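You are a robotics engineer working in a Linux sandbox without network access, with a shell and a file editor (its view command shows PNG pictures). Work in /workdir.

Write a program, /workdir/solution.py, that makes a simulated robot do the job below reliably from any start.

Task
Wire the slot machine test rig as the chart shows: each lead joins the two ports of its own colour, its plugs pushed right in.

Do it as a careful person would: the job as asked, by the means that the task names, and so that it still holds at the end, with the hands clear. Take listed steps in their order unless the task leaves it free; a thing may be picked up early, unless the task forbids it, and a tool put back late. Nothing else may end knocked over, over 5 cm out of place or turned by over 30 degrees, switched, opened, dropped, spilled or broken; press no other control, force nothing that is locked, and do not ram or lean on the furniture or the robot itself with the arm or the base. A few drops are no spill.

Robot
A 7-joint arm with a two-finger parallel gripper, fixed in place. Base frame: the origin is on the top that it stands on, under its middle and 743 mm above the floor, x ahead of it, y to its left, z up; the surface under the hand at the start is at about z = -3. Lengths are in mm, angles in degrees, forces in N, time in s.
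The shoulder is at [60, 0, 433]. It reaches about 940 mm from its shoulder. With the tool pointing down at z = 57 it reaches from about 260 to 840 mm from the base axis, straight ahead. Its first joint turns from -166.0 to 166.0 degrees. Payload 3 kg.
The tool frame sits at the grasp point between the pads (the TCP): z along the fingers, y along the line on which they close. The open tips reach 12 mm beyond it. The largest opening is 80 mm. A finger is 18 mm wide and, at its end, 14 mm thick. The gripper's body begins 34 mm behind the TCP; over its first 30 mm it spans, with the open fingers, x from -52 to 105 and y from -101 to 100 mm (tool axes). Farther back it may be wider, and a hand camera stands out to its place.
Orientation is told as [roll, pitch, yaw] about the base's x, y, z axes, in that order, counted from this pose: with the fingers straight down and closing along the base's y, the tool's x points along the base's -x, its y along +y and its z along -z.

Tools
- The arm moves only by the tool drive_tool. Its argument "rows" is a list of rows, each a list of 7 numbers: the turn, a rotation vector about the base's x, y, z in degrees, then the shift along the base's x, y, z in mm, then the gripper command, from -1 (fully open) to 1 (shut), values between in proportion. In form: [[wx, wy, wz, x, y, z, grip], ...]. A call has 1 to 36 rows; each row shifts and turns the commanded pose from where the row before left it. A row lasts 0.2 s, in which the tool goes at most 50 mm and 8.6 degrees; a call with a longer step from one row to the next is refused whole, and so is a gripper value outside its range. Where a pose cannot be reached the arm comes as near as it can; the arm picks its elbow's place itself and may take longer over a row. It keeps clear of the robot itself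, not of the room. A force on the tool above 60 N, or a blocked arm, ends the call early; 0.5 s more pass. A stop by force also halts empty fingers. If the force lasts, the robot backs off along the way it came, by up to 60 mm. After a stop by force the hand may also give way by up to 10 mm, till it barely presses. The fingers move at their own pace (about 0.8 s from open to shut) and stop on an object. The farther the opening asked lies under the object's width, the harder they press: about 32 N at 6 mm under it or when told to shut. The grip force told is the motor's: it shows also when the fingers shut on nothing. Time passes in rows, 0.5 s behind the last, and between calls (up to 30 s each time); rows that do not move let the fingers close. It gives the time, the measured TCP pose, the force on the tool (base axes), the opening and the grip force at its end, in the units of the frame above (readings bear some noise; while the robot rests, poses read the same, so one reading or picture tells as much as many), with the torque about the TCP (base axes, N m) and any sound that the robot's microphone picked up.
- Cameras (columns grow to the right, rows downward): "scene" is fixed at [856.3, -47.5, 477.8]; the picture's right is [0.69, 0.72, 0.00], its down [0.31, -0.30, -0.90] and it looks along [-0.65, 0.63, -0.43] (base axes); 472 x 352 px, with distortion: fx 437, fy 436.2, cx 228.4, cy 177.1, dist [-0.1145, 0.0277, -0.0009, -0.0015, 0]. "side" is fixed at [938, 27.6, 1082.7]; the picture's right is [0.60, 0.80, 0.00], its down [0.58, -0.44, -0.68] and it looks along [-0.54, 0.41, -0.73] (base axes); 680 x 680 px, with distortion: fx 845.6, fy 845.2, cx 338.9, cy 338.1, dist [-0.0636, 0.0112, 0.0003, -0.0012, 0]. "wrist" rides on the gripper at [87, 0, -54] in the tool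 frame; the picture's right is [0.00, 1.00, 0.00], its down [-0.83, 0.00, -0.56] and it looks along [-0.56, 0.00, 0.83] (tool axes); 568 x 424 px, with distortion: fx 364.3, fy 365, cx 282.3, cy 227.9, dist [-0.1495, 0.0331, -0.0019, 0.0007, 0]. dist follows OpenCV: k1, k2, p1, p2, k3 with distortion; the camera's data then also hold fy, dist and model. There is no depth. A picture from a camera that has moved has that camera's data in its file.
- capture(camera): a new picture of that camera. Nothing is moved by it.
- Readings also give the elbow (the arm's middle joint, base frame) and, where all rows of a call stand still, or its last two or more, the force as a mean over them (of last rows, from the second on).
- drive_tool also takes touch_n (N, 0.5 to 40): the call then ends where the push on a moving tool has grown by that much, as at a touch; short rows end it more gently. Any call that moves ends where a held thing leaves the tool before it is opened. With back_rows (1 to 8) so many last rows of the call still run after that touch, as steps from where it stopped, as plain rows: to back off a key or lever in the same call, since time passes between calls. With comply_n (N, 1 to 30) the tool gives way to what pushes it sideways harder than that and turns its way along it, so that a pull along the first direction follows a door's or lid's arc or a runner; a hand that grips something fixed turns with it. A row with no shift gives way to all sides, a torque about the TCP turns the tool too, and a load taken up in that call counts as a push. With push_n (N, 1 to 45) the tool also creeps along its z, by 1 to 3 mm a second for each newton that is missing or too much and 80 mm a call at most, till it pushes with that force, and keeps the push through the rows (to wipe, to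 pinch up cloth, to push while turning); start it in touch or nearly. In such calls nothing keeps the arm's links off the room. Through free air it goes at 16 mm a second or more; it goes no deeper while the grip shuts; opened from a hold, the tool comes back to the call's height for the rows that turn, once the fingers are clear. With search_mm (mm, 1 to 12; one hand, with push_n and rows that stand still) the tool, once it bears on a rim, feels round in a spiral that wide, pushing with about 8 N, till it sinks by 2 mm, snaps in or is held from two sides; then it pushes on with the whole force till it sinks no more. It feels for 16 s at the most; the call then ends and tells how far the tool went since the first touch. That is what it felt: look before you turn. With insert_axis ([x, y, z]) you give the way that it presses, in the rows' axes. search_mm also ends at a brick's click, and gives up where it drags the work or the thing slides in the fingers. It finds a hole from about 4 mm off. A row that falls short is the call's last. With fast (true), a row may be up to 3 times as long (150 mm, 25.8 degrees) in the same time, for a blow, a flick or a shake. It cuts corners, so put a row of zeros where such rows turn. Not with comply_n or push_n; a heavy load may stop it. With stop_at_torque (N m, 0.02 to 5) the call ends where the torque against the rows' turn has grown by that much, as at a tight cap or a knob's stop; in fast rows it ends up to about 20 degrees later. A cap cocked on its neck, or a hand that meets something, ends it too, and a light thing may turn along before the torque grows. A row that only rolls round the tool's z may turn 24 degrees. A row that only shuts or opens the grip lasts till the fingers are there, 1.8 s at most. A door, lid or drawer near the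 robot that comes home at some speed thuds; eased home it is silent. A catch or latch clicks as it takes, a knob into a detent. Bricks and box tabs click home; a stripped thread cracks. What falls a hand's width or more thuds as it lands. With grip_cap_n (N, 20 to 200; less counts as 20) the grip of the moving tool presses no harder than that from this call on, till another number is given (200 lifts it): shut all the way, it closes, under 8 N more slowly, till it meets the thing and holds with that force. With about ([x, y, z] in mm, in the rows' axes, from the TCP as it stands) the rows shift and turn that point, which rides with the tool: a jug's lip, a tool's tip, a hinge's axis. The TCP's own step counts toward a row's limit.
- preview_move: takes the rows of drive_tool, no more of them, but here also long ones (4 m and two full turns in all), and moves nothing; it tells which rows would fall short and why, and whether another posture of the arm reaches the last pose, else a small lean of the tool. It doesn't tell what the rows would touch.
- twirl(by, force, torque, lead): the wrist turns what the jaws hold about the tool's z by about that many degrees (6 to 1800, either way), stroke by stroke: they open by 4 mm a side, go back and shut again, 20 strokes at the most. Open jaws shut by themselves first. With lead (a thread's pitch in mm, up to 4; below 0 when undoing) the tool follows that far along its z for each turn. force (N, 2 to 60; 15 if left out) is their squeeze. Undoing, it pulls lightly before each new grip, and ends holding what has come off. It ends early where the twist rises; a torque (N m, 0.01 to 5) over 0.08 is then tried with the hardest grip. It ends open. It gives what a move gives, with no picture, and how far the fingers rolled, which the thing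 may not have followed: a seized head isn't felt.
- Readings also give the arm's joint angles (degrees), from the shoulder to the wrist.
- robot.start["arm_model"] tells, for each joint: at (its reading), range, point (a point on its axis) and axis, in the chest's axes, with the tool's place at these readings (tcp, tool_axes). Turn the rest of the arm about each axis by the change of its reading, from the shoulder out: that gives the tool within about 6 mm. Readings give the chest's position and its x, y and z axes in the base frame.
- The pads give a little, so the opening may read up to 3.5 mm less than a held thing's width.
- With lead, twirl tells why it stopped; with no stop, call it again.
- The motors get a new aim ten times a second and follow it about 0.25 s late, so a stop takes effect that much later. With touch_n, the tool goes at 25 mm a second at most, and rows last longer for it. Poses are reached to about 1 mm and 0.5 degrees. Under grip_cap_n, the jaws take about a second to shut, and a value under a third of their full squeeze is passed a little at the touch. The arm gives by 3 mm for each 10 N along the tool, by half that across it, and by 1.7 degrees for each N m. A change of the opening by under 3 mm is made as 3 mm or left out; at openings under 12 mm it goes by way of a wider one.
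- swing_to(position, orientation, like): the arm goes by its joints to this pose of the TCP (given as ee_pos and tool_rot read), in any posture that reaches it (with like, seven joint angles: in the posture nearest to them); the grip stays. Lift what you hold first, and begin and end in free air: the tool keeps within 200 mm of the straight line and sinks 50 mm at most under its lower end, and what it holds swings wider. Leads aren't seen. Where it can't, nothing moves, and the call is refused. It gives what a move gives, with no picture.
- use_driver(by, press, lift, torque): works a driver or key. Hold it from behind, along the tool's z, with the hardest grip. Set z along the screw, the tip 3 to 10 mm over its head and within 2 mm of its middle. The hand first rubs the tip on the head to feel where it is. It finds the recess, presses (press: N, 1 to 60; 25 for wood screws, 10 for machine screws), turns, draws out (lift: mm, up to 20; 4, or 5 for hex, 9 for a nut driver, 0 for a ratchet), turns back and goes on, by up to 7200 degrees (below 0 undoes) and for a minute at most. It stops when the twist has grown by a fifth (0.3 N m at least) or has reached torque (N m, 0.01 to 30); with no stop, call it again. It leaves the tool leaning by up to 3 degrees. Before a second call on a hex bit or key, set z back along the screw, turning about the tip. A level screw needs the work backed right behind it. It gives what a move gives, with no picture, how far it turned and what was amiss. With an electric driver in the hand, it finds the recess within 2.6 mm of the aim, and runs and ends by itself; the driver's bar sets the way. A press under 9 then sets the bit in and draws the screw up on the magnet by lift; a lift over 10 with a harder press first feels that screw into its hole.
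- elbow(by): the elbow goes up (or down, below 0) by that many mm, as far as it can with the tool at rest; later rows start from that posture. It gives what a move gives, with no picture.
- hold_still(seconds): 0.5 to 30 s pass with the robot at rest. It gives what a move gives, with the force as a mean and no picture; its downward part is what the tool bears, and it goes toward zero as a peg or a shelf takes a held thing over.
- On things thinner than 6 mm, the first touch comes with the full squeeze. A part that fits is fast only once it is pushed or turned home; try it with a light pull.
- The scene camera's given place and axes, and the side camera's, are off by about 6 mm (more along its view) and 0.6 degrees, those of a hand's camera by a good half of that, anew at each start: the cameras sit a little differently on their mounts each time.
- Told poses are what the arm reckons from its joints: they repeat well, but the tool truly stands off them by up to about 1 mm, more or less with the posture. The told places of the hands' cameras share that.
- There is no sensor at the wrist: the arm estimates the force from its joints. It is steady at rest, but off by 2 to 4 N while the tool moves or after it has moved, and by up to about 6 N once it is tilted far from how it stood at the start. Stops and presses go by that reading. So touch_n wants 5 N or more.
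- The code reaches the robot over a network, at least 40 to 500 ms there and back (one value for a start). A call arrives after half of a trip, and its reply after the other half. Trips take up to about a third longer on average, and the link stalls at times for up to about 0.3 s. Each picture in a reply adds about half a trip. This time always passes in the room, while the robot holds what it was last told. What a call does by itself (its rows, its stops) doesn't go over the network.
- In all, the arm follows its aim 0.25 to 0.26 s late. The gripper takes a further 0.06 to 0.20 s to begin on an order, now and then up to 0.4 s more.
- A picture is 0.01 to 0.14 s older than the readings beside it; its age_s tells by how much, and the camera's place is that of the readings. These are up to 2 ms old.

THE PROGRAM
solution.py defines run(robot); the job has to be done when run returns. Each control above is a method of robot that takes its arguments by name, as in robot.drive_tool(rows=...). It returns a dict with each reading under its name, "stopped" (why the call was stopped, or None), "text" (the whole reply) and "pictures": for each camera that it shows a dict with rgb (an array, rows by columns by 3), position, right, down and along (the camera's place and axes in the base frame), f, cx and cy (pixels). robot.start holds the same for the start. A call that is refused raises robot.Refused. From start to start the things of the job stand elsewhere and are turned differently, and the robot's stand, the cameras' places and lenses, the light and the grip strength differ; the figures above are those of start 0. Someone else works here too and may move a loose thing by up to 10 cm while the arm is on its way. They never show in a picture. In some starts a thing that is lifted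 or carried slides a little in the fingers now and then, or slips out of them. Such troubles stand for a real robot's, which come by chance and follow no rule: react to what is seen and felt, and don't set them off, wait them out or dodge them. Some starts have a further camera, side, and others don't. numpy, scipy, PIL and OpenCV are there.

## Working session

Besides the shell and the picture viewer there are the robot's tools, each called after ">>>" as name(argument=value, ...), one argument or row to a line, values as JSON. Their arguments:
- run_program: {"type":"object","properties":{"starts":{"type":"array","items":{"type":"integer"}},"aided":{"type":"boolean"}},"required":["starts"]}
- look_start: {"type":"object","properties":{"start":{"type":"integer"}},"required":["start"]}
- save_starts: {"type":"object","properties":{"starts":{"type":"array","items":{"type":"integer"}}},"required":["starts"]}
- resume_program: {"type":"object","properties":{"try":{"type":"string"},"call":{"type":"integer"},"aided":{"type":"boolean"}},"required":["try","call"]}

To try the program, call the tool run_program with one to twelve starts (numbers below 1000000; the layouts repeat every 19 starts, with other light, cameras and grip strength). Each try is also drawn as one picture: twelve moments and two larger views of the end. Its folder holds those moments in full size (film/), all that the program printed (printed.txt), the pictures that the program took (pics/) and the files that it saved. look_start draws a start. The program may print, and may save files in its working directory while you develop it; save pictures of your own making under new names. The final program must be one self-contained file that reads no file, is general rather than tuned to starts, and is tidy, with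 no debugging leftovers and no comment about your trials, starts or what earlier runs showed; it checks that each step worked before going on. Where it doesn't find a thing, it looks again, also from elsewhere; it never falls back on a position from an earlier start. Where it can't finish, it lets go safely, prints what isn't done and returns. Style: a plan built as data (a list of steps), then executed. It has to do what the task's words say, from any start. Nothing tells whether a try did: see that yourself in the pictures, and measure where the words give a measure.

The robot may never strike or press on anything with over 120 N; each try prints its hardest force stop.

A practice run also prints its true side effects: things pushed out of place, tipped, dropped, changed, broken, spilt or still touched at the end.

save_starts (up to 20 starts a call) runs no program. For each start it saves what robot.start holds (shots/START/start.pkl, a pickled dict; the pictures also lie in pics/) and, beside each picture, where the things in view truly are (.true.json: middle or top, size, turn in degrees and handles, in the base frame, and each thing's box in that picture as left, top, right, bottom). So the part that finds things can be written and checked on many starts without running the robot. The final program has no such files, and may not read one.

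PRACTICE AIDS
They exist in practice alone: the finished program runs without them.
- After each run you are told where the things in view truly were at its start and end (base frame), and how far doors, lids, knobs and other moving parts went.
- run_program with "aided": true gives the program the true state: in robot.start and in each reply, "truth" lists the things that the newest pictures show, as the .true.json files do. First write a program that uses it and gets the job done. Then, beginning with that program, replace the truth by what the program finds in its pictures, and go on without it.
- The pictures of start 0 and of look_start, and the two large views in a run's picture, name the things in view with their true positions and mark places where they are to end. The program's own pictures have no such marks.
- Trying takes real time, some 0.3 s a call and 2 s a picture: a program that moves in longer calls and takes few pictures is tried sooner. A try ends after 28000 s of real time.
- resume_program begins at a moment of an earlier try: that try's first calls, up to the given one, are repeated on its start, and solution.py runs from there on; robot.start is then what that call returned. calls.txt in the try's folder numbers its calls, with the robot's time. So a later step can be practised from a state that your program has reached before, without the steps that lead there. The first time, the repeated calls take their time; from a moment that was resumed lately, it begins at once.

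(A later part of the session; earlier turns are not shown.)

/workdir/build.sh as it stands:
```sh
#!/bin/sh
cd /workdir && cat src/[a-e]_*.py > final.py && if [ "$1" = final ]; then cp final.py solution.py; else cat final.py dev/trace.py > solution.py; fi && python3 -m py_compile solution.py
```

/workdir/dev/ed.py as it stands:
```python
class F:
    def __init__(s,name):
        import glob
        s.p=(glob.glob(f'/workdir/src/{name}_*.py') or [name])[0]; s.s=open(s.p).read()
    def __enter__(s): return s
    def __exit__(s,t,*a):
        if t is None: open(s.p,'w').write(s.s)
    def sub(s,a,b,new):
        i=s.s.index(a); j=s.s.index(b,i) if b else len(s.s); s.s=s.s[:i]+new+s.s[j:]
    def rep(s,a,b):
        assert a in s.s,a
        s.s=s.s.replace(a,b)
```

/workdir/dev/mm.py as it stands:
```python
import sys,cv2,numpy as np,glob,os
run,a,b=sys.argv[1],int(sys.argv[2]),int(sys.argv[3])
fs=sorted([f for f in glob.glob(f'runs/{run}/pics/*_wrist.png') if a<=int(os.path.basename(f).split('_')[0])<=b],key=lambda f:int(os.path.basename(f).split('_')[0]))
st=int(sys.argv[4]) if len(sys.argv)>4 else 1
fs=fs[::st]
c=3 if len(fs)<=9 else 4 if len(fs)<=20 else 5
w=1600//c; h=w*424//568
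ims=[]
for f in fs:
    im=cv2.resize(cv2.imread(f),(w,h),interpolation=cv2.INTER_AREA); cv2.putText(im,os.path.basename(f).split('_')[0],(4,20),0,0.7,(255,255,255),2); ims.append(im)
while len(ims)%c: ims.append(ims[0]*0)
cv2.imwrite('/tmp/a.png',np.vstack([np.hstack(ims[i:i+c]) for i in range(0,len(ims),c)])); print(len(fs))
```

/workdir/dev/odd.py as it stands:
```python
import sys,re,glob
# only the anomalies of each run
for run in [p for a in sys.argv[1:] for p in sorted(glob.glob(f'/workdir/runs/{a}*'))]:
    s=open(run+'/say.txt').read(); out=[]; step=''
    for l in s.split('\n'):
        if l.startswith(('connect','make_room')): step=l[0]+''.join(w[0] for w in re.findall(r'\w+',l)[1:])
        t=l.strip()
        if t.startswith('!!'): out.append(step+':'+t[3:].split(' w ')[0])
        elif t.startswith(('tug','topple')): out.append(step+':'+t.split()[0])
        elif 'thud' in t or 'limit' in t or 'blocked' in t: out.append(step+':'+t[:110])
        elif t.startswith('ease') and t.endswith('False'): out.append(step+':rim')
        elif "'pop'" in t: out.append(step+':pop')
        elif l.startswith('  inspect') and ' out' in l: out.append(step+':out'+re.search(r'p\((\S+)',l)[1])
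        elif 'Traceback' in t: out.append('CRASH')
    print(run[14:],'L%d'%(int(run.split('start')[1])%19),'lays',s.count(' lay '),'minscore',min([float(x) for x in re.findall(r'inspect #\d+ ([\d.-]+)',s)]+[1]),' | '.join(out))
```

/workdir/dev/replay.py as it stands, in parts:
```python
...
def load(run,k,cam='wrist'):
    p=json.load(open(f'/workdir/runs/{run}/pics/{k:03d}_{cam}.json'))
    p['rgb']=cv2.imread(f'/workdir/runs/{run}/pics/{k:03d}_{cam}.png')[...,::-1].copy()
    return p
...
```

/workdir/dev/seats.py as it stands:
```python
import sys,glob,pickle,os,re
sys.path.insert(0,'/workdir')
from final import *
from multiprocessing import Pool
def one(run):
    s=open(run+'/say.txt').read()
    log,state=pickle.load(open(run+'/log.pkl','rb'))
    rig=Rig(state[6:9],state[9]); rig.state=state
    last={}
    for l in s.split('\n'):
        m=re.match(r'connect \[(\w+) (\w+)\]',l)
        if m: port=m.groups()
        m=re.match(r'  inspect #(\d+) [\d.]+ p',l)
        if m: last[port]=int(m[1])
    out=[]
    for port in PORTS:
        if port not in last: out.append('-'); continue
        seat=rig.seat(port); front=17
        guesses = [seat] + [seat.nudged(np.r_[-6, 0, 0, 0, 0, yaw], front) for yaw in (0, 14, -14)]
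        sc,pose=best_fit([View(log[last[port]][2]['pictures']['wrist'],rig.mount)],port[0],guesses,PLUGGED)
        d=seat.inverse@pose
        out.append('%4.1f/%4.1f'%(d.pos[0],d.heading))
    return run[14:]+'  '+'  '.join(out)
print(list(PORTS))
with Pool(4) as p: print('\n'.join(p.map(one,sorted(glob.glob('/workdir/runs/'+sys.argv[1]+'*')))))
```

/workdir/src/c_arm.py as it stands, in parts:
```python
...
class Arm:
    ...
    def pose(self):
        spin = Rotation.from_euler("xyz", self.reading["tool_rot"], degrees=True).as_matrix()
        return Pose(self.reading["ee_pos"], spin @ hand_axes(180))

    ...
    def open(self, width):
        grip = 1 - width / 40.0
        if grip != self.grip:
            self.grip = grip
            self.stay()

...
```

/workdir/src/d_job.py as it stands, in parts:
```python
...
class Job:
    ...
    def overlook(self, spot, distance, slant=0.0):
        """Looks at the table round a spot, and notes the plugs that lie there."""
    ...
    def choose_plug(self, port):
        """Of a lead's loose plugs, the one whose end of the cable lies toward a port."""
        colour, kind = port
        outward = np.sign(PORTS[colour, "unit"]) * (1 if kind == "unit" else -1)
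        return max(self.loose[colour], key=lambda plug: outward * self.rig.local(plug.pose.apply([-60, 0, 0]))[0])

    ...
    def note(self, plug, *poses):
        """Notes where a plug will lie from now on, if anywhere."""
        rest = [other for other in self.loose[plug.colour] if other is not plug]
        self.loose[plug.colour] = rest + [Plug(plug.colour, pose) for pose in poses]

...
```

>>> run_program(
  starts=[760000,760001,760002,760004,760005,760009,760010,760012,760013,760015,760017,760018],
)

```text
start 760000: the program ran to its end; ended at 882 s after 629 calls; force stops 0; side effects: none; picture: runs/066_start760000/film.png
truly, at the start (base frame, mm): red lead middle [325.0, 369.0, -1.0]; red plug middle [188.0, 472.0, 4.0], turned 111.0 degrees; red plug middle [281.0, 183.0, 4.0], turned 130.0 degrees; yellow lead middle [324.0, 387.0, 2.0]; yellow plug middle [266.0, 459.0, 5.0], turned 80.0 degrees; yellow plug middle [253.0, 305.0, 4.0], turned 122.0 degrees; green lead middle [225.0, 619.0, 0.0]; green plug middle [147.0, 573.0, 4.0], turned 82.0 degrees; green plug middle [168.0, 652.0, 4.0], turned 119.0 degrees; blue lead middle [229.0, 683.0, -1.0]; blue plug middle [193.0, 532.0, 4.0], turned 97.0 degrees; blue plug middle [75.0, 809.0, 4.0], turned 76.0 degrees; salami baguette middle [340.0, -95.0, 20.0], turned 108.0 degrees
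truly, at the end (base frame, mm): red lead middle [267.0, 307.0, 9.0]; red plug middle [147.0, 446.0, 27.0], turned 103.0 degrees; red plug middle [220.0, 134.0, 27.0], turned 103.0 degrees; yellow lead middle [236.0, 348.0, 21.0]; yellow plug middle [156.0, 399.0, 27.0], turned 102.0 degrees; yellow plug middle [186.0, 270.0, 27.0], turned 103.0 degrees; green lead middle [174.0, 619.0, 20.0]; green plug middle [124.0, 539.0, 27.0], turned 103.0 degrees; green plug middle [94.0, 668.0, 27.0], turned 101.0 degrees; blue lead middle [183.0, 670.0, 9.0]; blue plug middle [136.0, 493.0, 27.0], turned 103.0 degrees; blue plug middle [64.0, 805.0, 27.0], turned 102.0 degrees; wiring chart middle [-211.0, 435.0, 130.0], turned 100.0 degrees
All eight plugs are in.

start 760001: the program ran to its end; ended at 775 s after 615 calls; force stops 0; side effects: none; picture: runs/066_start760001/film.png
truly, at the start (base frame, mm): red lead middle [334.0, -332.0, -3.0]; red plug middle [512.0, -217.0, 2.0], turned -29.0 degrees; red plug middle [196.0, -278.0, 2.0], turned -22.0 degrees; yellow lead middle [279.0, -278.0, -2.0]; yellow plug middle [359.0, -218.0, 2.0], turned -37.0 degrees; yellow plug middle [244.0, -205.0, 2.0], turned -15.0 degrees; green lead middle [722.0, -234.0, 4.0]; green plug middle [669.0, -167.0, 2.0], turned 4.0 degrees; green plug middle [759.0, -169.0, 5.0], turned 0.0 degrees; blue lead middle [730.0, -206.0, -2.0]; blue plug middle [551.0, -136.0, 2.0], turned 34.0 degrees; blue plug middle [855.0, -86.0, 2.0], turned 6.0 degrees; wiring chart middle [367.0, 202.0, 128.0], turned 13.0 degrees
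truly, at the end (base frame, mm): red lead middle [355.0, -238.0, 7.0]; red plug middle [492.0, -123.0, 25.0], turned 11.0 degrees; red plug middle [177.0, -184.0, 25.0], turned 11.0 degrees; yellow lead middle [393.0, -208.0, 19.0]; yellow plug middle [445.0, -131.0, 25.0], turned 11.0 degrees; yellow plug middle [315.0, -156.0, 25.0], turned 11.0 degrees; green lead middle [670.0, -148.0, 14.0]; green plug middle [587.0, -104.0, 25.0], turned 13.0 degrees; green plug middle [716.0, -79.0, 25.0], turned 9.0 degrees; blue lead middle [720.0, -154.0, 9.0]; blue plug middle [540.0, -115.0, 26.0], turned 11.0 degrees; blue plug middle [854.0, -54.0, 25.0], turned 9.0 degrees; wiring chart middle [367.0, 202.0, 128.0], turned 13.0 degrees
truly, parts that move: white pizza box inner wall turns from 90 (shut) to 0 (open) degrees: 0 at the start, 0 to 0 on the way, 0 at the end
All eight plugs are in.

start 760002: the program ran to its end; ended at 1013 s after 810 calls; force stops 0; side effects: none; picture: runs/066_start760002/film.png
truly, at the start (base frame, mm): red lead middle [343.0, -391.0, 0.0]; red plug middle [555.0, -392.0, 4.0], turned -54.0 degrees; red plug middle [134.0, -314.0, 4.0], turned 48.0 degrees; yellow lead middle [345.0, -333.0, 0.0]; yellow plug middle [395.0, -266.0, 4.0], turned 7.0 degrees; yellow plug middle [287.0, -260.0, 4.0], turned 4.0 degrees; green lead middle [631.0, -358.0, 3.0]; green plug middle [556.0, -306.0, 5.0], turned 14.0 degrees; green plug middle [699.0, -278.0, 4.0], turned -15.0 degrees; blue lead middle [668.0, -348.0, 0.0]; blue plug middle [511.0, -257.0, 4.0], turned 5.0 degrees; blue plug middle [827.0, -253.0, 4.0], turned -8.0 degrees
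truly, at the end (base frame, mm): red lead middle [331.0, -301.0, 9.0]; red plug middle [490.0, -221.0, 27.0], turned 0.0 degrees; red plug middle [169.0, -219.0, 27.0], turned 0.0 degrees; yellow lead middle [375.0, -284.0, 22.0]; yellow plug middle [443.0, -219.0, 27.0], turned 0.0 degrees; yellow plug middle [310.0, -218.0, 28.0], turned 0.0 degrees; green lead middle [653.0, -286.0, 22.0]; green plug middle [587.0, -219.0, 27.0], turned 0.0 degrees; green plug middle [719.0, -220.0, 28.0], turned 0.0 degrees; blue lead middle [704.0, -307.0, 10.0]; blue plug middle [539.0, -221.0, 27.0], turned 0.0 degrees; blue plug middle [859.0, -223.0, 29.0], turned 0.0 degrees; wiring chart middle [609.0, 97.0, 130.0], turned -12.0 degrees
truly, parts that move: white pizza box inner wall turns from 90 (shut) to 0 (open) degrees: 0 at the start, 0 to 0 on the way, 0 at the end
All eight plugs are in.

start 760004: the program ran to its end; ended at 702 s after 547 calls; force stops 0; side effects: none; picture: runs/066_start760004/film.png
truly, at the start (base frame, mm): red lead middle [236.0, -448.0, -8.0]; red plug middle [378.0, -368.0, -2.0], turned 8.0 degrees; red plug middle [114.0, -343.0, -2.0], turned -27.0 degrees; yellow lead middle [276.0, -346.0, -6.0]; yellow plug middle [302.0, -270.0, -2.0], turned 31.0 degrees; yellow plug middle [199.0, -294.0, -2.0], turned 20.0 degrees; green lead middle [613.0, -409.0, -6.0]; green plug middle [561.0, -335.0, -2.0], turned 2.0 degrees; green plug middle [676.0, -344.0, -2.0], turned -8.0 degrees; blue lead middle [609.0, -433.0, -7.0]; blue plug middle [466.0, -363.0, -2.0], turned -33.0 degrees; blue plug middle [779.0, -352.0, -2.0], turned -2.0 degrees
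truly, at the end (base frame, mm): red lead middle [267.0, -346.0, 2.0]; red plug middle [431.0, -270.0, 21.0], turned -4.0 degrees; red plug middle [110.0, -249.0, 21.0], turned -4.0 degrees; yellow lead middle [311.0, -326.0, 14.0]; yellow plug middle [383.0, -265.0, 21.0], turned -4.0 degrees; yellow plug middle [250.0, -256.0, 21.0], turned -4.0 degrees; green lead middle [588.0, -344.0, 15.0]; green plug middle [526.0, -274.0, 21.0], turned -4.0 degrees; green plug middle [659.0, -283.0, 21.0], turned -4.0 degrees; blue lead middle [640.0, -371.0, 3.0]; blue plug middle [478.0, -273.0, 21.0], turned -4.0 degrees; blue plug middle [798.0, -294.0, 21.0], turned -6.0 degrees; wiring chart middle [572.0, 15.0, 124.0], turned -3.0 degrees
truly, parts that move: white pizza box inner wall turns from 90 (shut) to 0 (open) degrees: 0 at the start, 0 to 0 on the way, 0 at the end
All eight plugs are in.

start 760005: the program ran to its end; ended at 576 s after 490 calls; force stops 0; side effects: none; picture: runs/066_start760005/film.png
truly, at the start (base frame, mm): red lead middle [360.0, -403.0, -5.0]; red plug middle [475.0, -305.0, 2.0], turned 22.0 degrees; red plug middle [203.0, -309.0, 2.0], turned 13.0 degrees; yellow lead middle [322.0, -334.0, -3.0]; yellow plug middle [404.0, -299.0, 2.0], turned -31.0 degrees; yellow plug middle [279.0, -241.0, 2.0], turned 11.0 degrees; green lead middle [647.0, -322.0, -3.0]; green plug middle [569.0, -272.0, 2.0], turned 19.0 degrees; green plug middle [694.0, -239.0, 2.0], turned 6.0 degrees; blue lead middle [654.0, -377.0, -3.0]; blue plug middle [493.0, -271.0, 2.0], turned -5.0 degrees; blue plug middle [825.0, -299.0, 2.0], turned -29.0 degrees; wiring chart middle [481.0, 119.0, 127.0], turned -11.0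 degrees
truly, at the end (base frame, mm): red lead middle [314.0, -300.0, 5.0]; red plug middle [473.0, -209.0, 24.0], turned 2.0 degrees; red plug middle [153.0, -220.0, 24.0], turned 2.0 degrees; yellow lead middle [361.0, -277.0, 17.0]; yellow plug middle [426.0, -209.0, 24.0], turned 2.0 degrees; yellow plug middle [293.0, -213.0, 24.0], turned 2.0 degrees; green lead middle [638.0, -267.0, 19.0]; green plug middle [569.0, -204.0, 24.0], turned 2.0 degrees; green plug middle [702.0, -200.0, 25.0], turned 2.0 degrees; blue lead middle [700.0, -289.0, 7.0]; blue plug middle [522.0, -207.0, 24.0], turned 2.0 degrees; blue plug middle [842.0, -197.0, 24.0], turned 1.0 degrees; wiring chart middle [481.0, 119.0, 127.0], turned -11.0 degrees
truly, parts that move: white pizza box inner wall turns from 90 (shut) to 0 (open) degrees: 0 at the start, 0 to 0 on the way, 0 at the end
All eight plugs are in.

start 760009: the program ran to its end; ended at 807 s after 619 calls; force stops 0; side effects: none; picture: runs/066_start760009/film.png
truly, at the start (base frame, mm): red lead middle [190.0, -471.0, -1.0]; red plug middle [345.0, -460.0, 6.0], turned -12.0 degrees; red plug middle [91.0, -299.0, 6.0], turned -7.0 degrees; yellow lead middle [209.0, -427.0, 1.0]; yellow plug middle [275.0, -406.0, 6.0], turned -21.0 degrees; yellow plug middle [221.0, -334.0, 6.0], turned -39.0 degrees; green lead middle [544.0, -493.0, 1.0]; green plug middle [510.0, -428.0, 6.0], turned -3.0 degrees; green plug middle [623.0, -435.0, 6.0], turned -63.0 degrees; blue lead middle [539.0, -529.0, 1.0]; blue plug middle [390.0, -397.0, 6.0], turned 16.0 degrees; blue plug middle [720.0, -487.0, 6.0], turned -26.0 degrees; wiring chart middle [407.0, -39.0, 131.0], turned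 -27.0 degrees
truly, at the end (base frame, mm): red lead middle [214.0, -372.0, 10.0]; red plug middle [390.0, -320.0, 28.0], turned -11.0 degrees; red plug middle [75.0, -258.0, 29.0], turned -11.0 degrees; yellow lead middle [266.0, -360.0, 23.0]; yellow plug middle [344.0, -309.0, 28.0], turned -11.0 degrees; yellow plug middle [213.0, -283.0, 29.0], turned -11.0 degrees; green lead middle [534.0, -412.0, 17.0]; green plug middle [485.0, -337.0, 28.0], turned -10.0 degrees; green plug middle [615.0, -362.0, 29.0], turned -11.0 degrees; blue lead middle [580.0, -443.0, 10.0]; blue plug middle [438.0, -330.0, 28.0], turned -10.0 degrees; blue plug middle [752.0, -391.0, 28.0], turned -11.0 degrees; wiring chart middle [407.0, -39.0, 131.0], turned -27.0 degrees
truly, parts that move: white pizza box inner wall turns from 90 (shut) to 0 (open) degrees: 0 at the start, 0 to 0 on the way, 0 at the end
All eight plugs are in.

start 760010: the program ran to its end; ended at 730 s after 554 calls; force stops 0; side effects: none; picture: runs/066_start760010/film.png
truly, at the start (base frame, mm): red lead middle [294.0, -395.0, -5.0]; red plug middle [424.0, -295.0, 2.0], turned 14.0 degrees; red plug middle [117.0, -315.0, 2.0], turned 23.0 degrees; yellow lead middle [302.0, -297.0, -2.0]; yellow plug middle [388.0, -268.0, 2.0], turned -27.0 degrees; yellow plug middle [290.0, -214.0, 2.0], turned -43.0 degrees; green lead middle [693.0, -271.0, -2.0]; green plug middle [625.0, -206.0, 2.0], turned 19.0 degrees; green plug middle [727.0, -198.0, 2.0], turned 16.0 degrees; blue lead middle [663.0, -278.0, -2.0]; blue plug middle [527.0, -196.0, 2.0], turned -15.0 degrees; blue plug middle [819.0, -168.0, 2.0], turned -11.0 degrees; salami baguette middle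 [-83.0, -324.0, 18.0], turned 15.0 degrees
truly, at the end (base frame, mm): red lead middle [324.0, -271.0, 7.0]; red plug middle [468.0, -159.0, 25.0], turned 10.0 degrees; red plug middle [152.0, -216.0, 25.0], turned 10.0 degrees; yellow lead middle [368.0, -242.0, 20.0]; yellow plug middle [420.0, -166.0, 25.0], turned 10.0 degrees; yellow plug middle [290.0, -189.0, 26.0], turned 10.0 degrees; green lead middle [639.0, -193.0, 19.0]; green plug middle [562.0, -140.0, 26.0], turned 10.0 degrees; green plug middle [693.0, -117.0, 25.0], turned 10.0 degrees; blue lead middle [691.0, -208.0, 7.0]; blue plug middle [515.0, -151.0, 25.0], turned 10.0 degrees; blue plug middle [831.0, -94.0, 25.0], turned 9.0 degrees; wiring chart middle [519.0, 129.0, 128.0], turned 8.0 degrees
truly, parts that move: white pizza box inner wall turns from 90 (shut) to 0 (open) degrees: 0 at the start, 0 to 0 on the way, 0 at the end
All eight plugs are in.

start 760012: the program ran to its end; ended at 665 s after 555 calls; force stops 0; side effects: none; picture: runs/066_start760012/film.png
truly, at the start (base frame, mm): red lead middle [308.0, -400.0, -7.0]; red plug middle [425.0, -236.0, -2.0], turned 6.0 degrees; red plug middle [172.0, -384.0, -2.0], turned -10.0 degrees; yellow lead middle [331.0, -332.0, -6.0]; yellow plug middle [376.0, -256.0, -2.0], turned 8.0 degrees; yellow plug middle [295.0, -273.0, -2.0], turned -23.0 degrees; green lead middle [690.0, -288.0, -6.0]; green plug middle [641.0, -222.0, -2.0], turned 4.0 degrees; green plug middle [687.0, -226.0, -2.0], turned 48.0 degrees; blue lead middle [648.0, -377.0, -7.0]; blue plug middle [497.0, -369.0, -2.0], turned -13.0 degrees; blue plug middle [795.0, -227.0, -2.0], turned -9.0 degrees; salami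 baguette middle [-105.0, -315.0, 14.0], turned 8.0 degrees; serving board middle [-107.0, -270.0, -3.0], turned 3.0 degrees; courgette baguette middle [-109.0, -223.0, 14.0], turned 0.0 degrees
truly, at the end (base frame, mm): red lead middle [308.0, -316.0, 2.0]; red plug middle [462.0, -222.0, 21.0], turned 3.0 degrees; red plug middle [142.0, -238.0, 21.0], turned 3.0 degrees; yellow lead middle [351.0, -291.0, 16.0]; yellow plug middle [414.0, -223.0, 22.0], turned 2.0 degrees; yellow plug middle [281.0, -229.0, 21.0], turned 3.0 degrees; green lead middle [628.0, -278.0, 15.0]; green plug middle [558.0, -215.0, 21.0], turned 3.0 degrees; green plug middle [691.0, -209.0, 21.0], turned 3.0 degrees; blue lead middle [682.0, -299.0, 3.0]; blue plug middle [511.0, -220.0, 21.0], turned 3.0 degrees; blue plug middle [831.0, -204.0, 21.0], turned 3.0 degrees; wiring chart middle [516.0, 118.0, 124.0], turned 8.0 degrees
truly, parts that move: white pizza box inner wall turns from 90 (shut) to 0 (open) degrees: 0 at the start, 0 to 0 on the way, 0 at the end
All eight plugs are in.

start 760013: the program ran to its end; ended at 801 s after 573 calls; force stops 0; side effects: none; picture: runs/066_start760013/film.png
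truly, at the start (base frame, mm): red lead middle [448.0, 293.0, -3.0]; red plug middle [309.0, 391.0, 3.0], turned 107.0 degrees; red plug middle [385.0, 138.0, 3.0], turned 120.0 degrees; yellow lead middle [391.0, 298.0, -1.0]; yellow plug middle [317.0, 338.0, 3.0], turned 100.0 degrees; yellow plug middle [326.0, 271.0, 3.0], turned 69.0 degrees; green lead middle [416.0, 542.0, -1.0]; green plug middle [342.0, 528.0, 3.0], turned 43.0 degrees; green plug middle [377.0, 631.0, 3.0], turned 59.0 degrees; blue lead middle [473.0, 515.0, -3.0]; blue plug middle [305.0, 456.0, 3.0], turned 46.0 degrees; blue plug middle [481.0, 687.0, 3.0], turned 51.0 degrees; salami baguette middle [255.0, -160.0, 19.0], turned 86.0 degrees; serving board middle [211.0, -152.0, 2.0], turned 81.0 degrees
truly, at the end (base frame, mm): red lead middle [338.0, 238.0, 7.0]; red plug middle [284.0, 414.0, 26.0], turned 80.0 degrees; red plug middle [232.0, 97.0, 26.0], turned 81.0 degrees; yellow lead middle [329.0, 290.0, 21.0]; yellow plug middle [274.0, 367.0, 26.0], turned 80.0 degrees; yellow plug middle [253.0, 236.0, 26.0], turned 81.0 degrees; green lead middle [373.0, 566.0, 19.0]; green plug middle [298.0, 509.0, 26.0], turned 81.0 degrees; green plug middle [319.0, 640.0, 26.0], turned 81.0 degrees; blue lead middle [404.0, 612.0, 8.0]; blue plug middle [292.0, 462.0, 26.0], turned 81.0 degrees; blue plug middle [344.0, 777.0, 26.0], turned 79.0 degrees; wiring chart middle [-34.0, 463.0, 128.0], turned 90.0 degrees
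truly, parts that move: white pizza box inner wall turns from 90 (shut) to 0 (open) degrees: 0 at the start, 0 to 0 on the way, 0 at the end
All eight plugs are in.

start 760015: the program ran to its end; ended at 481 s after 413 calls; force stops 0; side effects: none; picture: runs/066_start760015/film.png
truly, at the start (base frame, mm): red lead middle [264.0, -433.0, -4.0]; red plug middle [379.0, -358.0, 0.0], turned 43.0 degrees; red plug middle [60.0, -361.0, 0.0], turned 44.0 degrees; yellow lead middle [202.0, -376.0, -4.0]; yellow plug middle [249.0, -306.0, 0.0], turned 3.0 degrees; yellow plug middle [169.0, -305.0, 0.0], turned -16.0 degrees; green lead middle [576.0, -401.0, -4.0]; green plug middle [504.0, -317.0, 0.0], turned 27.0 degrees; green plug middle [664.0, -361.0, 0.0], turned -31.0 degrees; blue lead middle [617.0, -400.0, -3.0]; blue plug middle [451.0, -295.0, 0.0], turned 10.0 degrees; blue plug middle [791.0, -334.0, 0.0], turned -11.0 degrees
truly, at the end (base frame, mm): red lead middle [240.0, -338.0, 5.0]; red plug middle [407.0, -257.0, 23.0], turned -2.0 degrees; red plug middle [86.0, -247.0, 23.0], turned -2.0 degrees; yellow lead middle [290.0, -318.0, 19.0]; yellow plug middle [359.0, -254.0, 23.0], turned -2.0 degrees; yellow plug middle [226.0, -250.0, 24.0], turned -2.0 degrees; green lead middle [567.0, -327.0, 18.0]; green plug middle [503.0, -259.0, 23.0], turned -2.0 degrees; green plug middle [636.0, -263.0, 24.0], turned -2.0 degrees; blue lead middle [612.0, -350.0, 5.0]; blue plug middle [455.0, -259.0, 23.0], turned -1.0 degrees; blue plug middle [776.0, -269.0, 23.0], turned -2.0 degrees; wiring chart middle [527.0, 81.0, 126.0], turned 6.0 degrees
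truly, parts that move: white pizza box inner wall turns from 90 (shut) to 0 (open) degrees: 0 at the start, 0 to 0 on the way, 0 at the end; white pizza box wall top turns from 90 (shut) to 0 (open) degrees: -0 at the start, -0 to -0 on the way, -0 at the end
All eight plugs are in.

start 760017: the program ran to its end; ended at 752 s after 553 calls; force stops 0; side effects: none; picture: runs/066_start760017/film.png
truly, at the start (base frame, mm): red lead middle [288.0, -410.0, -5.0]; red plug middle [475.0, -416.0, 0.0], turned -36.0 degrees; red plug middle [136.0, -255.0, 0.0], turned 21.0 degrees; yellow lead middle [339.0, -383.0, -5.0]; yellow plug middle [419.0, -317.0, 0.0], turned -19.0 degrees; yellow plug middle [254.0, -324.0, 0.0], turned 24.0 degrees; green lead middle [615.0, -359.0, -5.0]; green plug middle [597.0, -278.0, 0.0], turned -36.0 degrees; green plug middle [658.0, -315.0, 0.0], turned 20.0 degrees; blue lead middle [620.0, -383.0, -5.0]; blue plug middle [535.0, -256.0, 0.0], turned -50.0 degrees; blue plug middle [768.0, -333.0, 0.0], turned -3.0 degrees; wiring chart middle [552.0, 66.0, 125.0], turned 10.0 degrees
truly, at the end (base frame, mm): red lead middle [291.0, -335.0, 4.0]; red plug middle [454.0, -251.0, 22.0], turned -1.0 degrees; red plug middle [133.0, -246.0, 23.0], turned -1.0 degrees; yellow lead middle [338.0, -314.0, 18.0]; yellow plug middle [406.0, -249.0, 23.0], turned -2.0 degrees; yellow plug middle [274.0, -247.0, 23.0], turned -1.0 degrees; green lead middle [615.0, -317.0, 15.0]; green plug middle [550.0, -251.0, 23.0], turned -1.0 degrees; green plug middle [683.0, -253.0, 23.0], turned -1.0 degrees; blue lead middle [671.0, -340.0, 5.0]; blue plug middle [502.0, -252.0, 23.0], turned 0.0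 degrees; blue plug middle [823.0, -257.0, 23.0], turned -2.0 degrees; wiring chart middle [552.0, 66.0, 125.0], turned 10.0 degrees
truly, parts that move: white pizza box inner wall turns from 90 (shut) to 0 (open) degrees: 0 at the start, 0 to 0 on the way, 0 at the end
All eight plugs are in.

start 760018: the program ran to its end; ended at 725 s after 602 calls; force stops 0; side effects: none; picture: runs/066_start760018/film.png
truly, at the start (base frame, mm): red lead middle [262.0, -409.0, -4.0]; red plug middle [384.0, -346.0, 1.0], turned 23.0 degrees; red plug middle [97.0, -288.0, 1.0], turned 36.0 degrees; yellow lead middle [342.0, -442.0, 0.0]; yellow plug middle [377.0, -380.0, 2.0], turned 20.0 degrees; yellow plug middle [286.0, -366.0, 1.0], turned 7.0 degrees; green lead middle [622.0, -415.0, -3.0]; green plug middle [523.0, -385.0, 1.0], turned 40.0 degrees; green plug middle [703.0, -332.0, 1.0], turned -32.0 degrees; blue lead middle [547.0, -464.0, -4.0]; blue plug middle [503.0, -326.0, 1.0], turned -51.0 degrees; blue plug middle [728.0, -444.0, 1.0], turned -54.0 degrees
truly, at the end (base frame, mm): red lead middle [258.0, -348.0, 5.0]; red plug middle [429.0, -278.0, 24.0], turned -5.0 degrees; red plug middle [109.0, -252.0, 24.0], turned -5.0 degrees; yellow lead middle [309.0, -333.0, 18.0]; yellow plug middle [381.0, -273.0, 24.0], turned -5.0 degrees; yellow plug middle [249.0, -262.0, 24.0], turned -5.0 degrees; green lead middle [586.0, -356.0, 18.0]; green plug middle [525.0, -285.0, 24.0], turned -4.0 degrees; green plug middle [657.0, -296.0, 24.0], turned -5.0 degrees; blue lead middle [634.0, -382.0, 6.0]; blue plug middle [477.0, -283.0, 24.0], turned -4.0 degrees; blue plug middle [796.0, -309.0, 24.0], turned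 -6.0 degrees; wiring chart middle [602.0, -5.0, 126.0], turned 6.0 degrees
truly, parts that move: white pizza box inner wall turns from 90 (shut) to 0 (open) degrees: 0 at the start, 0 to 0 on the way, 0 at the end
All eight plugs are in.
```

```bash
cd /workdir && python3 dev/odd.py 066 | cut -c1-500; python3 dev/seats.py 066; python3 dev/brief.py 066_start760002 | cut -c1-900 | head -40
```

```text
066_start760000 L0 lays 1 minscore 0.57 cbu:take #71 the fingers did not close on the plug alone | cbu:locate #122 the plug was not found | cbu:locate #136 the plug was not found | cbu:locate #150 the plug was not found | cbu:locate #164 the plug was not found | cbu:locate #178 the plug was not found | cbu:locate #192 the plug was not found | cbu:locate #206 the plug was not found | cbu:tug
066_start760001 L1 lays 4 minscore 0.61 cgu:out-1.9
066_start760002 L2 lays 2 minscore 0.54 cbu:pull #181 the plug did not come out | cgh:take #387 the fingers did not close on the plug alone
066_start760004 L4 lays 2 minscore 0.64 
066_start760005 L5 lays 1 minscore 0.57 
066_start760009 L9 lays 2 minscore 0.61 cbu:rim | cgu:check_hold #358 the plug has slid in the fingers
066_start760010 L10 lays 2 minscore 0.7 cbh:rim | cbh:check_hold #248 the plug has slid in the fingers
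066_start760012 L12 lays 2 minscore 0.66 cgh:take #227 something is in the fingers' way
066_start760013 L13 lays 2 minscore 0.65 
066_start760015 L15 lays 1 minscore 0.56 
066_start760017 L17 lays 3 minscore 0.54 
066_start760018 L18 lays 5 minscore 0.66 
[('yellow', 'hub'), ('red', 'hub'), ('blue', 'hub'), ('green', 'hub'), ('red', 'unit'), ('yellow', 'unit'), ('green', 'unit'), ('blue', 'unit')]
066_start760000   0.1/-0.8   0.2/-0.0   0.3/-0.1  -0.0/-0.2   0.2/ 0.4   1.9/ 0.3  -0.7/-2.0   1.2/-2.2
066_start760001   0.2/-0.7   0.3/-0.2   0.3/-0.1  -1.1/ 2.5   0.4/ 0.1   0.5/ 0.5   1.9/-1.9   0.8/-1.5
066_start760002   0.7/-0.3   0.6/ 0.1   0.7/ 0.0  -0.0/ 0.4   0.4/ 0.2   1.6/-0.1   1.9/-0.8   1.7/ 1.0
066_start760004  -0.1/-0.1   0.4/ 0.0   0.3/-0.3   0.1/ 0.0  -0.0/ 0.1   1.7/-0.4   1.4/-0.3  -0.5/-2.5
066_start760005   0.2/-0.4   0.5/-0.1   0.5/-0.2   0.3/ 0.2   0.6/-0.2   1.6/ 0.1   2.6/-0.1   2.2/-1.3
066_start760009   0.0/-0.4  -0.1/-0.1   0.0/ 1.1  -0.3/ 1.1   0.2/ 0.1   1.7/ 0.0   1.5/ 0.4   1.4/-1.2
066_start760010   0.1/-0.2   0.0/-0.1   0.1/ 0.2   0.1/ 0.2   0.1/ 0.0   0.8/ 0.1   0.0/-0.2   1.1/-2.0
066_start760012  -0.3/-0.7   0.6/-0.2   0.3/-0.2   0.2/ 0.5   0.3/ 0.1   2.2/ 0.0   1.6/-0.1   0.5/-1.1
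066_start760013   0.1/-0.5   0.5/-0.3   0.4/-0.1   0.4/ 0.1   0.9/-0.0   0.5/ 0.8   2.5/-0.2   1.1/-1.2
066_start760015   1.0/-0.7   0.4/-0.0   0.7/ 0.4  -0.1/ 0.4   0.6/ 0.1   2.3/ 0.1   1.7/-0.3   1.0/-0.3
066_start760017  -0.3/-0.9   0.0/-0.3   0.3/ 0.5   0.4/-0.1   0.1/ 0.2   1.8/ 0.1   2.4/-0.6   1.4/-1.8
066_start760018   0.1/-0.9   0.1/ 0.0  -0.1/ 0.1   0.1/ 0.1   0.5/ 0.2   1.5/ 0.0   0.8/-0.4   0.3/-1.4
== 066_start760002
[blue unit] | to(118 -80 h0) | pick (313 -48 h-9) G(6,-15,0,-4,0,0) ref x-0.9 s0.00 | lay | shed #84 s0.12 | pick (123 -80 h38) G(22,0,0,-4,0,0) | hold #104 [0 -0.2 0] w 18.2 s0.87 | ease 18:5.4 | inspect #127 0.92 p(-3.9 -0.4 2.3) [-0 3 0] out | take P(24 -20 h0) R(-28,0) | #181 t229 [23 -46.8 35.5] F [2 -1 -0] w 8.0 {'touch_n': 20} TOUCH | !! pull #181 the plug did not come out w 8.0 s0.92
[blue unit] | inspect #195 0.89 p(-4.1 -0.4 1.7) [-0 2 0] out | take P(24 -21 h0) G(22,0,0,-4,0,0) | out 18.2 18.2 | hold #207 [0 -0.3 0] w 18.2 s0.88 | ease 9:6.8 | inspect #227 0.89 p(-6.6 -0.1 0.5) [-0 -0 0] out | take P(24 -23 h0) R(-28,0) | out 8.0 8.0 | hold #287 [0 -0.3 -0.1] w 8.0 s1.00 [0 -0.3 -0.1] w0 8.0 | ease 19:6.0 | push snap@20 | inspect #316 0.68 p(-1.0 -1.0 0.2)
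  yh:26N
[green hub] | to(72 -80 h0) | pick (45 -98 h19) G(14,21,0,-19,0,0) | !! take #387 the fingers did not close on the plug alone w 0.0 s0.80
[green hub] | haul [green hub] | to(72 -80 h0) | pick (42 -95 h19) G(0,21,0,2,0,0) | lay | shed #426 s0.34 | pick (72 -79 h-0) G(22,0,0,-4,0,0) | hold #444 [0 -0.1 0] w 18.2 s0.87 | ease 8:9.3 | push snap@23 | inspect #466 1.00 p(0.1 -0.3 -0.0)
  yu:47N gu:24N rh:28N bh:37N ru:29N -1.1 1.9 0.4
[red unit]
  0.3 0.3 0.5 0.4
take P(344 -18 h0) R(-28,0)
push 9:1.3 21:1.4 35:1.2 44:1.1 47:0.9 X
  1.7(s0.54) 1.9 1.6 0.4 -0.0 0.7 0.6 0.7
[blue unit]
[green unit]
[yellow unit]
[red unit]
[green hub]
[blue hub]
[red hub]
[yellow hub]
cpu 45 grip 38.7
```

```bash
cd /workdir && python3 dev/brief.py 066_start760000 | cut -c1-700 | head -24; grep -n "inspect" runs/066_start760002/say.txt | tail -9 | head -2; python3 dev/mm.py 066_start760000 52 125 1
```

```text
== 066_start760000
[blue unit] | to(226 -80 h0) | pick (346 -28 h-27) G(14,-16,0,-12,0,24) | #71 t100 [340.3 -39.3 26.3] F [-1 1 3] w 0.0 {} in row 1: the held thing left the tool; the commanded pose is now t | !! take #71 the fingers did not close on the plug alone w 0.0 s0.99
[blue unit] | haul [blue unit] | to(39 -95 h0) | pick (49 -81 h-6) G(22,0,0,-4,0,0) | lay | shed #110 s0.16 | !! locate #122 the plug was not found w 44.3 s0.83
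[blue unit] | !! locate #136 the plug was not found w 44.3 s0.87
[blue unit] | haul [blue unit] | !! locate #150 the plug was not found w 44.3 s0.83
[blue unit] | !! locate #164 the plug was not found w 44.3 s0.82
[blue unit] | haul [blue unit] | !! locate #178 the plug was not found w 44.3 s0.83
[blue unit] | !! locate #192 the plug was not found w 44.3 s0.88
[blue unit] | haul [blue unit] | !! locate #206 the plug was not found w 44.3 s0.82
[blue unit] | shift [None None] | tug [blue unit] arr Overview | take P(230 -155 h30) G(0,0,0,0,-1.6,0) | pick (246 -104 h-12) G(22,0,0,-4,0,0) | hold #263 [0 0.1 -0] w 18.3 s0.98 | ease 3:6.2 | inspect #280 0.85 p(-6.2 -7.6 -5.1) [2 -11 18] out | take P(31 -23 h19) R(-16,0) | out 8.1 8.1 | hold #304 [0 -0.1 -0.8] w 8.1 s1.00 [-0 2.7 0.5] w0 8.1 | ease 14:1.0snap | push 8:1.0 13:0.3 17:0.2 23:0.1 X | inspect #328 0.69 p(1.0 -0.3 -0.0)
  yh:7N yu:9N gu:8N rh:7N bh:11N gh:11N hold[0 -0 -0]s0.21 ref x-4.4 s0.83 ru:4N 1.2 -0.7 1.9
[red unit]
  -0.0 0.3 0.2 0.1
[blue unit]
[green unit]
[yellow unit]
[red unit]
[green hub]
[blue hub]
[red hub]
[yellow hub]
[blue unit]
[green unit]
[yellow unit]
218:  inspect #709 1.00 p(0.4 -0.2 0.1)
265:  inspect #781 0.54 p(1.7 -1.0 0.2)
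11
```

View /tmp/a.png

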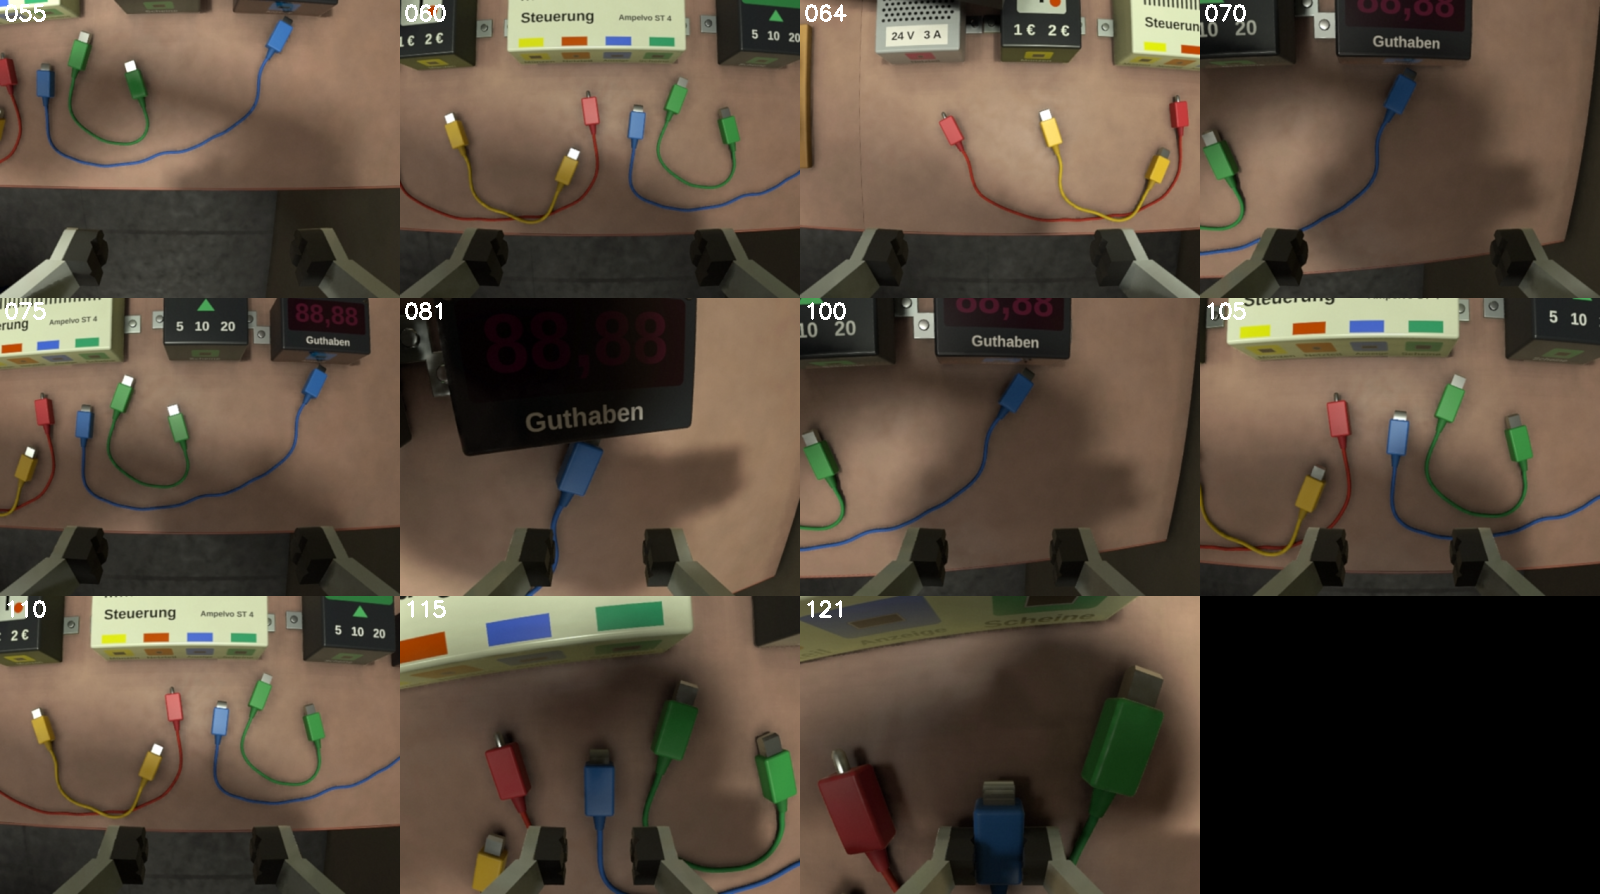

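```bash
cd /workdir && sed -n '/shed #110/,/tug/p' runs/066_start760000/say.txt | cut -c1-200 | sed -n '1,12p;38,60p'; cat dev/vv.py | head -12; python3 dev/mm.py 066_start760000 128 160 1
```

```text
      shed #110 s0.16
      overlook #114 blueP(211.3 -97.0 7.0 h12)
      overlook #118 blueP(211.3 -96.9 7.0 h12)
      overlook #122 blueP(211.3 -96.7 7.0 h12)
      !! locate #122 the plug was not found w 44.3 s0.83
recover
connect [blue unit]
      overlook #128 blueP(211.2 -96.6 7.0 h12)
      overlook #132 blueP(211.4 -96.9 7.0 h12)
      overlook #136 blueP(211.4 -97.0 7.0 h12)
      !! locate #136 the plug was not found w 44.3 s0.87
recover
recover
connect [blue unit]
    haul [blue unit]
        overlook #198 blueP(211.4 -96.7 7.0 h13)
        overlook #202 blueP(211.6 -96.7 7.0 h12)
        overlook #206 blueP(211.6 -96.7 7.0 h12)
        !! locate #206 the plug was not found w 44.3 s0.82
recover
overlook #212 redP(-8.0 -63.3 7.0 h9) blueP(37.8 -99.7 7.0 h-20) blueP(211.4 -97.0 7.0 h13) greenP(97.7 -48.1 7.0 h-28) greenP(168.2 -87.1 7.0 h9)
overlook #216 yellowP(-186.2 -90.6 7.0 h20) yellowP(-39.3 -137.7 7.0 h-23) redP(-8.2 -62.7 7.0 h8) blueP(211.9 -95.9 7.0 h12) blueP(37.8 -99.6 7.0 h-21) greenP(98.1 -47.8 7.0 h-29) greenP(168.7 -86.2 
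overlook #220 yellowP(-37.3 -136.8 7.0 h-23) yellowP(-185.1 -90.0 7.0 h18) redP(-7.2 -62.9 7.0 h7) redP(-311.5 -87.7 7.0 h28)
= port_order [[blue unit] [yellow hub] [yellow unit] [green unit] [red hub] [blue hub] [green hub] [red unit]]
make_room [blue unit]
connect [blue unit]
      overlook #224 blueP(37.4 -99.7 7.0 h-20) blueP(211.4 -96.7 7.0 h12) greenP(97.5 -48.1 7.0 h-28) greenP(167.9 -86.8 7.0 h8)
    = plan_shift [None None]
    tug [blue unit] arr Overview
import sys,pickle,cv2,numpy as np
ims=[]
for a in sys.argv[1:]:
    run,i=a.split(':'); log,_=pickle.load(open(f'/workdir/runs/{run}/log.pkl','rb'))
    im=cv2.resize(log[int(i)][2]['pictures']['wrist']['rgb'][...,::-1],(400,300),interpolation=cv2.INTER_AREA).copy(); cv2.putText(im,a,(4,18),0,0.55,(255,255,255),2); ims.append(im)
c=min(4,len(ims))
while len(ims)%c: ims.append(ims[0]*0)
cv2.imwrite('/tmp/a.png',np.vstack([np.hstack(ims[i:i+c]) for i in range(0,len(ims),c)]))
6
```

View /tmp/a.png

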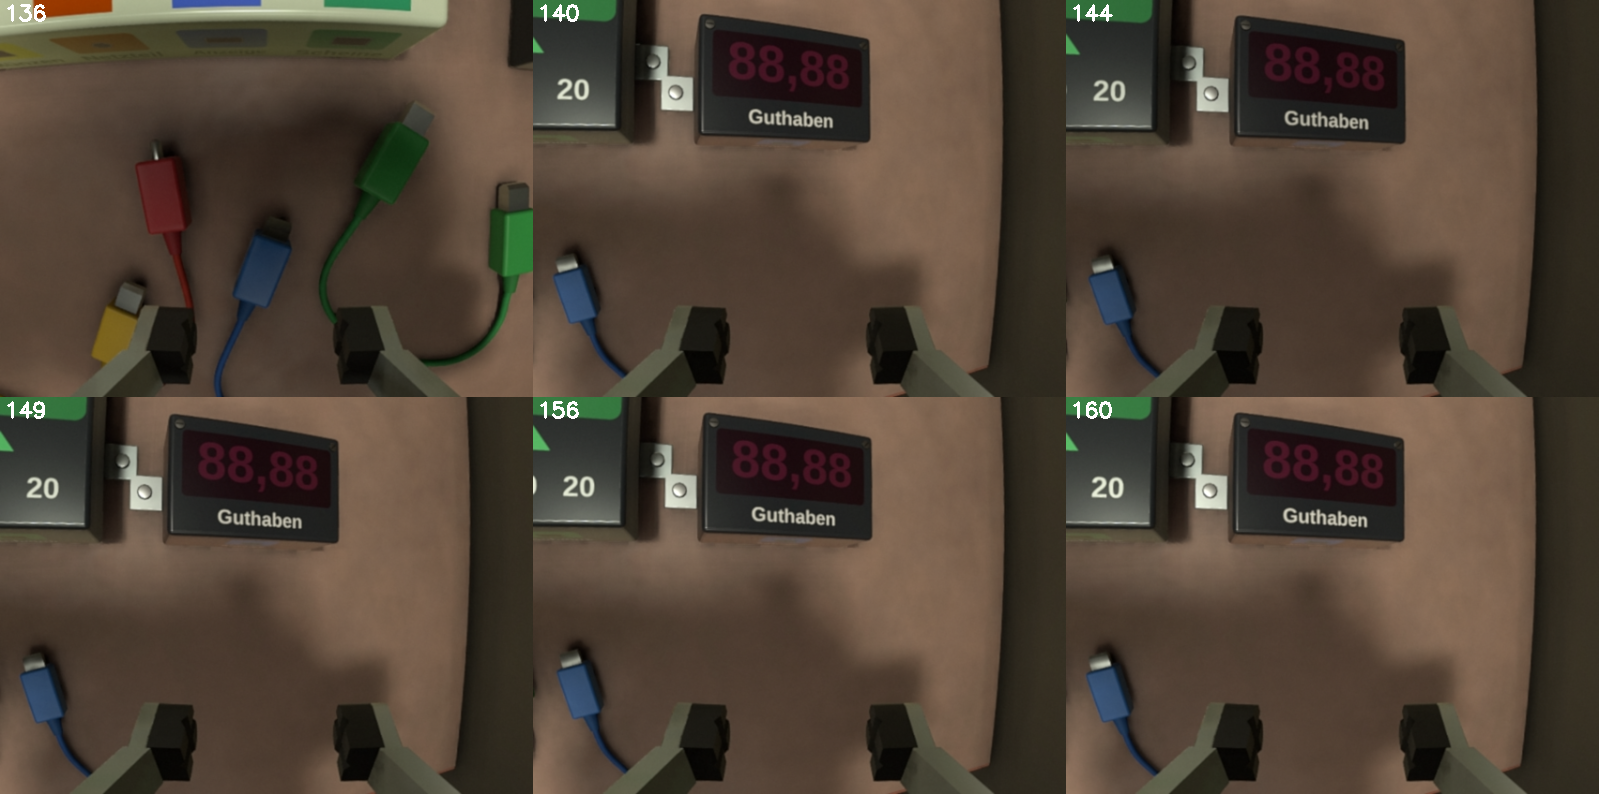

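```bash
cd /workdir && PYTHONPATH=dev python3 - <<'E'
from ed import F
with F('d') as f:
    f.rep('''            spot = self.choose_plug(port).pose.pos
            overview = self.overlook(spot, 250)
''','''            spot = self.choose_plug(port).pose.pos
            self.note(self.choose_plug(port))
            overview = self.overlook(spot, 250)
''')
    f.rep('''        """Gives the plug for a port as it lies now, with an overview of its surroundings."""
''','''        """Gives the plug for a port as it lies now, with an overview round it. Its earlier place is forgotten."""
''')
E
./build.sh; sed -n '/inspect #709/,/inspect #781/p' runs/066_start760002/say.txt | grep -v '^connect' | cut -c1-200 | tail -22; python3 - <<'E'
import pickle,cv2,numpy as np,re
log,_=pickle.load(open('/workdir/runs/066_start760002/log.pkl','rb'))
s=open('/workdir/runs/066_start760002/say.txt').read()
ks=[316]+[int(k) for k in re.findall(r'connect \[blue unit\]\n  inspect #(\d+)',s)][-2:]
print(ks)
ims=[cv2.resize(log[k][2]['pictures']['wrist']['rgb'][120:330,170:400,::-1],None,fx=2.2,fy=2.2,interpolation=cv2.INTER_CUBIC) for k in ks]
cv2.imwrite('/tmp/a.png',np.hstack(ims))
E
```

```text
#734 preview row 5, 6, 7 (row 5: joint 2 at its end (1 is at the shoulder); short by 16.0 mm and 0.0 de
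#735 preview row 5, 6 (row 5: joint 2 at its end (1 is at the shoulder); short by 6.0 mm and 0.0 degree
#736 preview row 6 (row 6: joint 2 at its end (1 is at the shoulder); short by 16.0 mm and 0.0 degrees;
#737 preview row 6 (row 6: joint 2 at its end (1 is at the shoulder); short by 12.0 mm and 0.0 degrees;
#738 preview row 6 (row 6: joint 2 at its end (1 is at the shoulder); short by 8.0 mm and 0.0 degrees; 
#739 preview row 6 (row 6: joint 2 at its end (1 is at the shoulder); short by 5.0 mm and 0.0 degrees; 
#740 preview row 3, 4, 5, 6 (row 3: the arm is stretched; short by 46.0 mm and 3.0 degrees; no clear po
#741 preview row 3, 4, 5, 6 (row 3: the arm is stretched; short by 34.0 mm and 2.0 degrees; no clear po
#742 preview row 3, 4, 5, 6 (row 3: the arm is stretched; short by 26.0 mm and 2.0 degrees; no clear po
#743 preview row 3, 4, 5, 6 (row 3: the arm is stretched; short by 20.0 mm and 1.0 degrees; no clear po
#744 preview row 3, 4, 5, 6 (row 3: the arm is stretched; short by 13.0 mm and 1.0 degrees; no clear po
#745 preview row 3, 4, 5, 6 (row 3: the arm is stretched; short by 7.0 mm and 0.0 degrees; no clear pos
#746 preview row 4, 5, 6 (row 4: the arm is stretched; short by 55.0 mm and 0.0 degrees; no clear postu
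#747 preview row 4, 5, 6 (row 4: the arm is stretched; short by 42.0 mm and 0.0 degrees; no clear postu
#748 preview row 4, 5, 6 (row 4: the arm is stretched; short by 22.0 mm and 0.0 degrees; no clear postu
#749 preview row 4, 5, 6 (row 4: the arm is stretched; short by 12.0 mm and 0.0 degrees; no clear postu
#750 preview row 5 (row 5: the arm is stretched; short by 16.0 mm and 0.0 degrees; another posture of t
#751 preview row 5 (row 5: joint 2 at its end (1 is at the shoulder); short by 11.0 mm and 0.0 degrees;
#752 preview row 5 (row 5: the arm is stretched; short by 7.0 mm and 0.0 degrees; another posture of th
take P(344.8 -18.1 30.0 h0) R(-28, 0)
push 9:1.3 12:1.3 20:1.5 21:1.4 26:1.2 30:1.2 35:1.2 39:1.1 41:1.1 44:1.1 46:1.0 47:0.9 = None
  inspect #781 0.54 p(1.7 -1.0 0.2)
[316, 685, 781]
```

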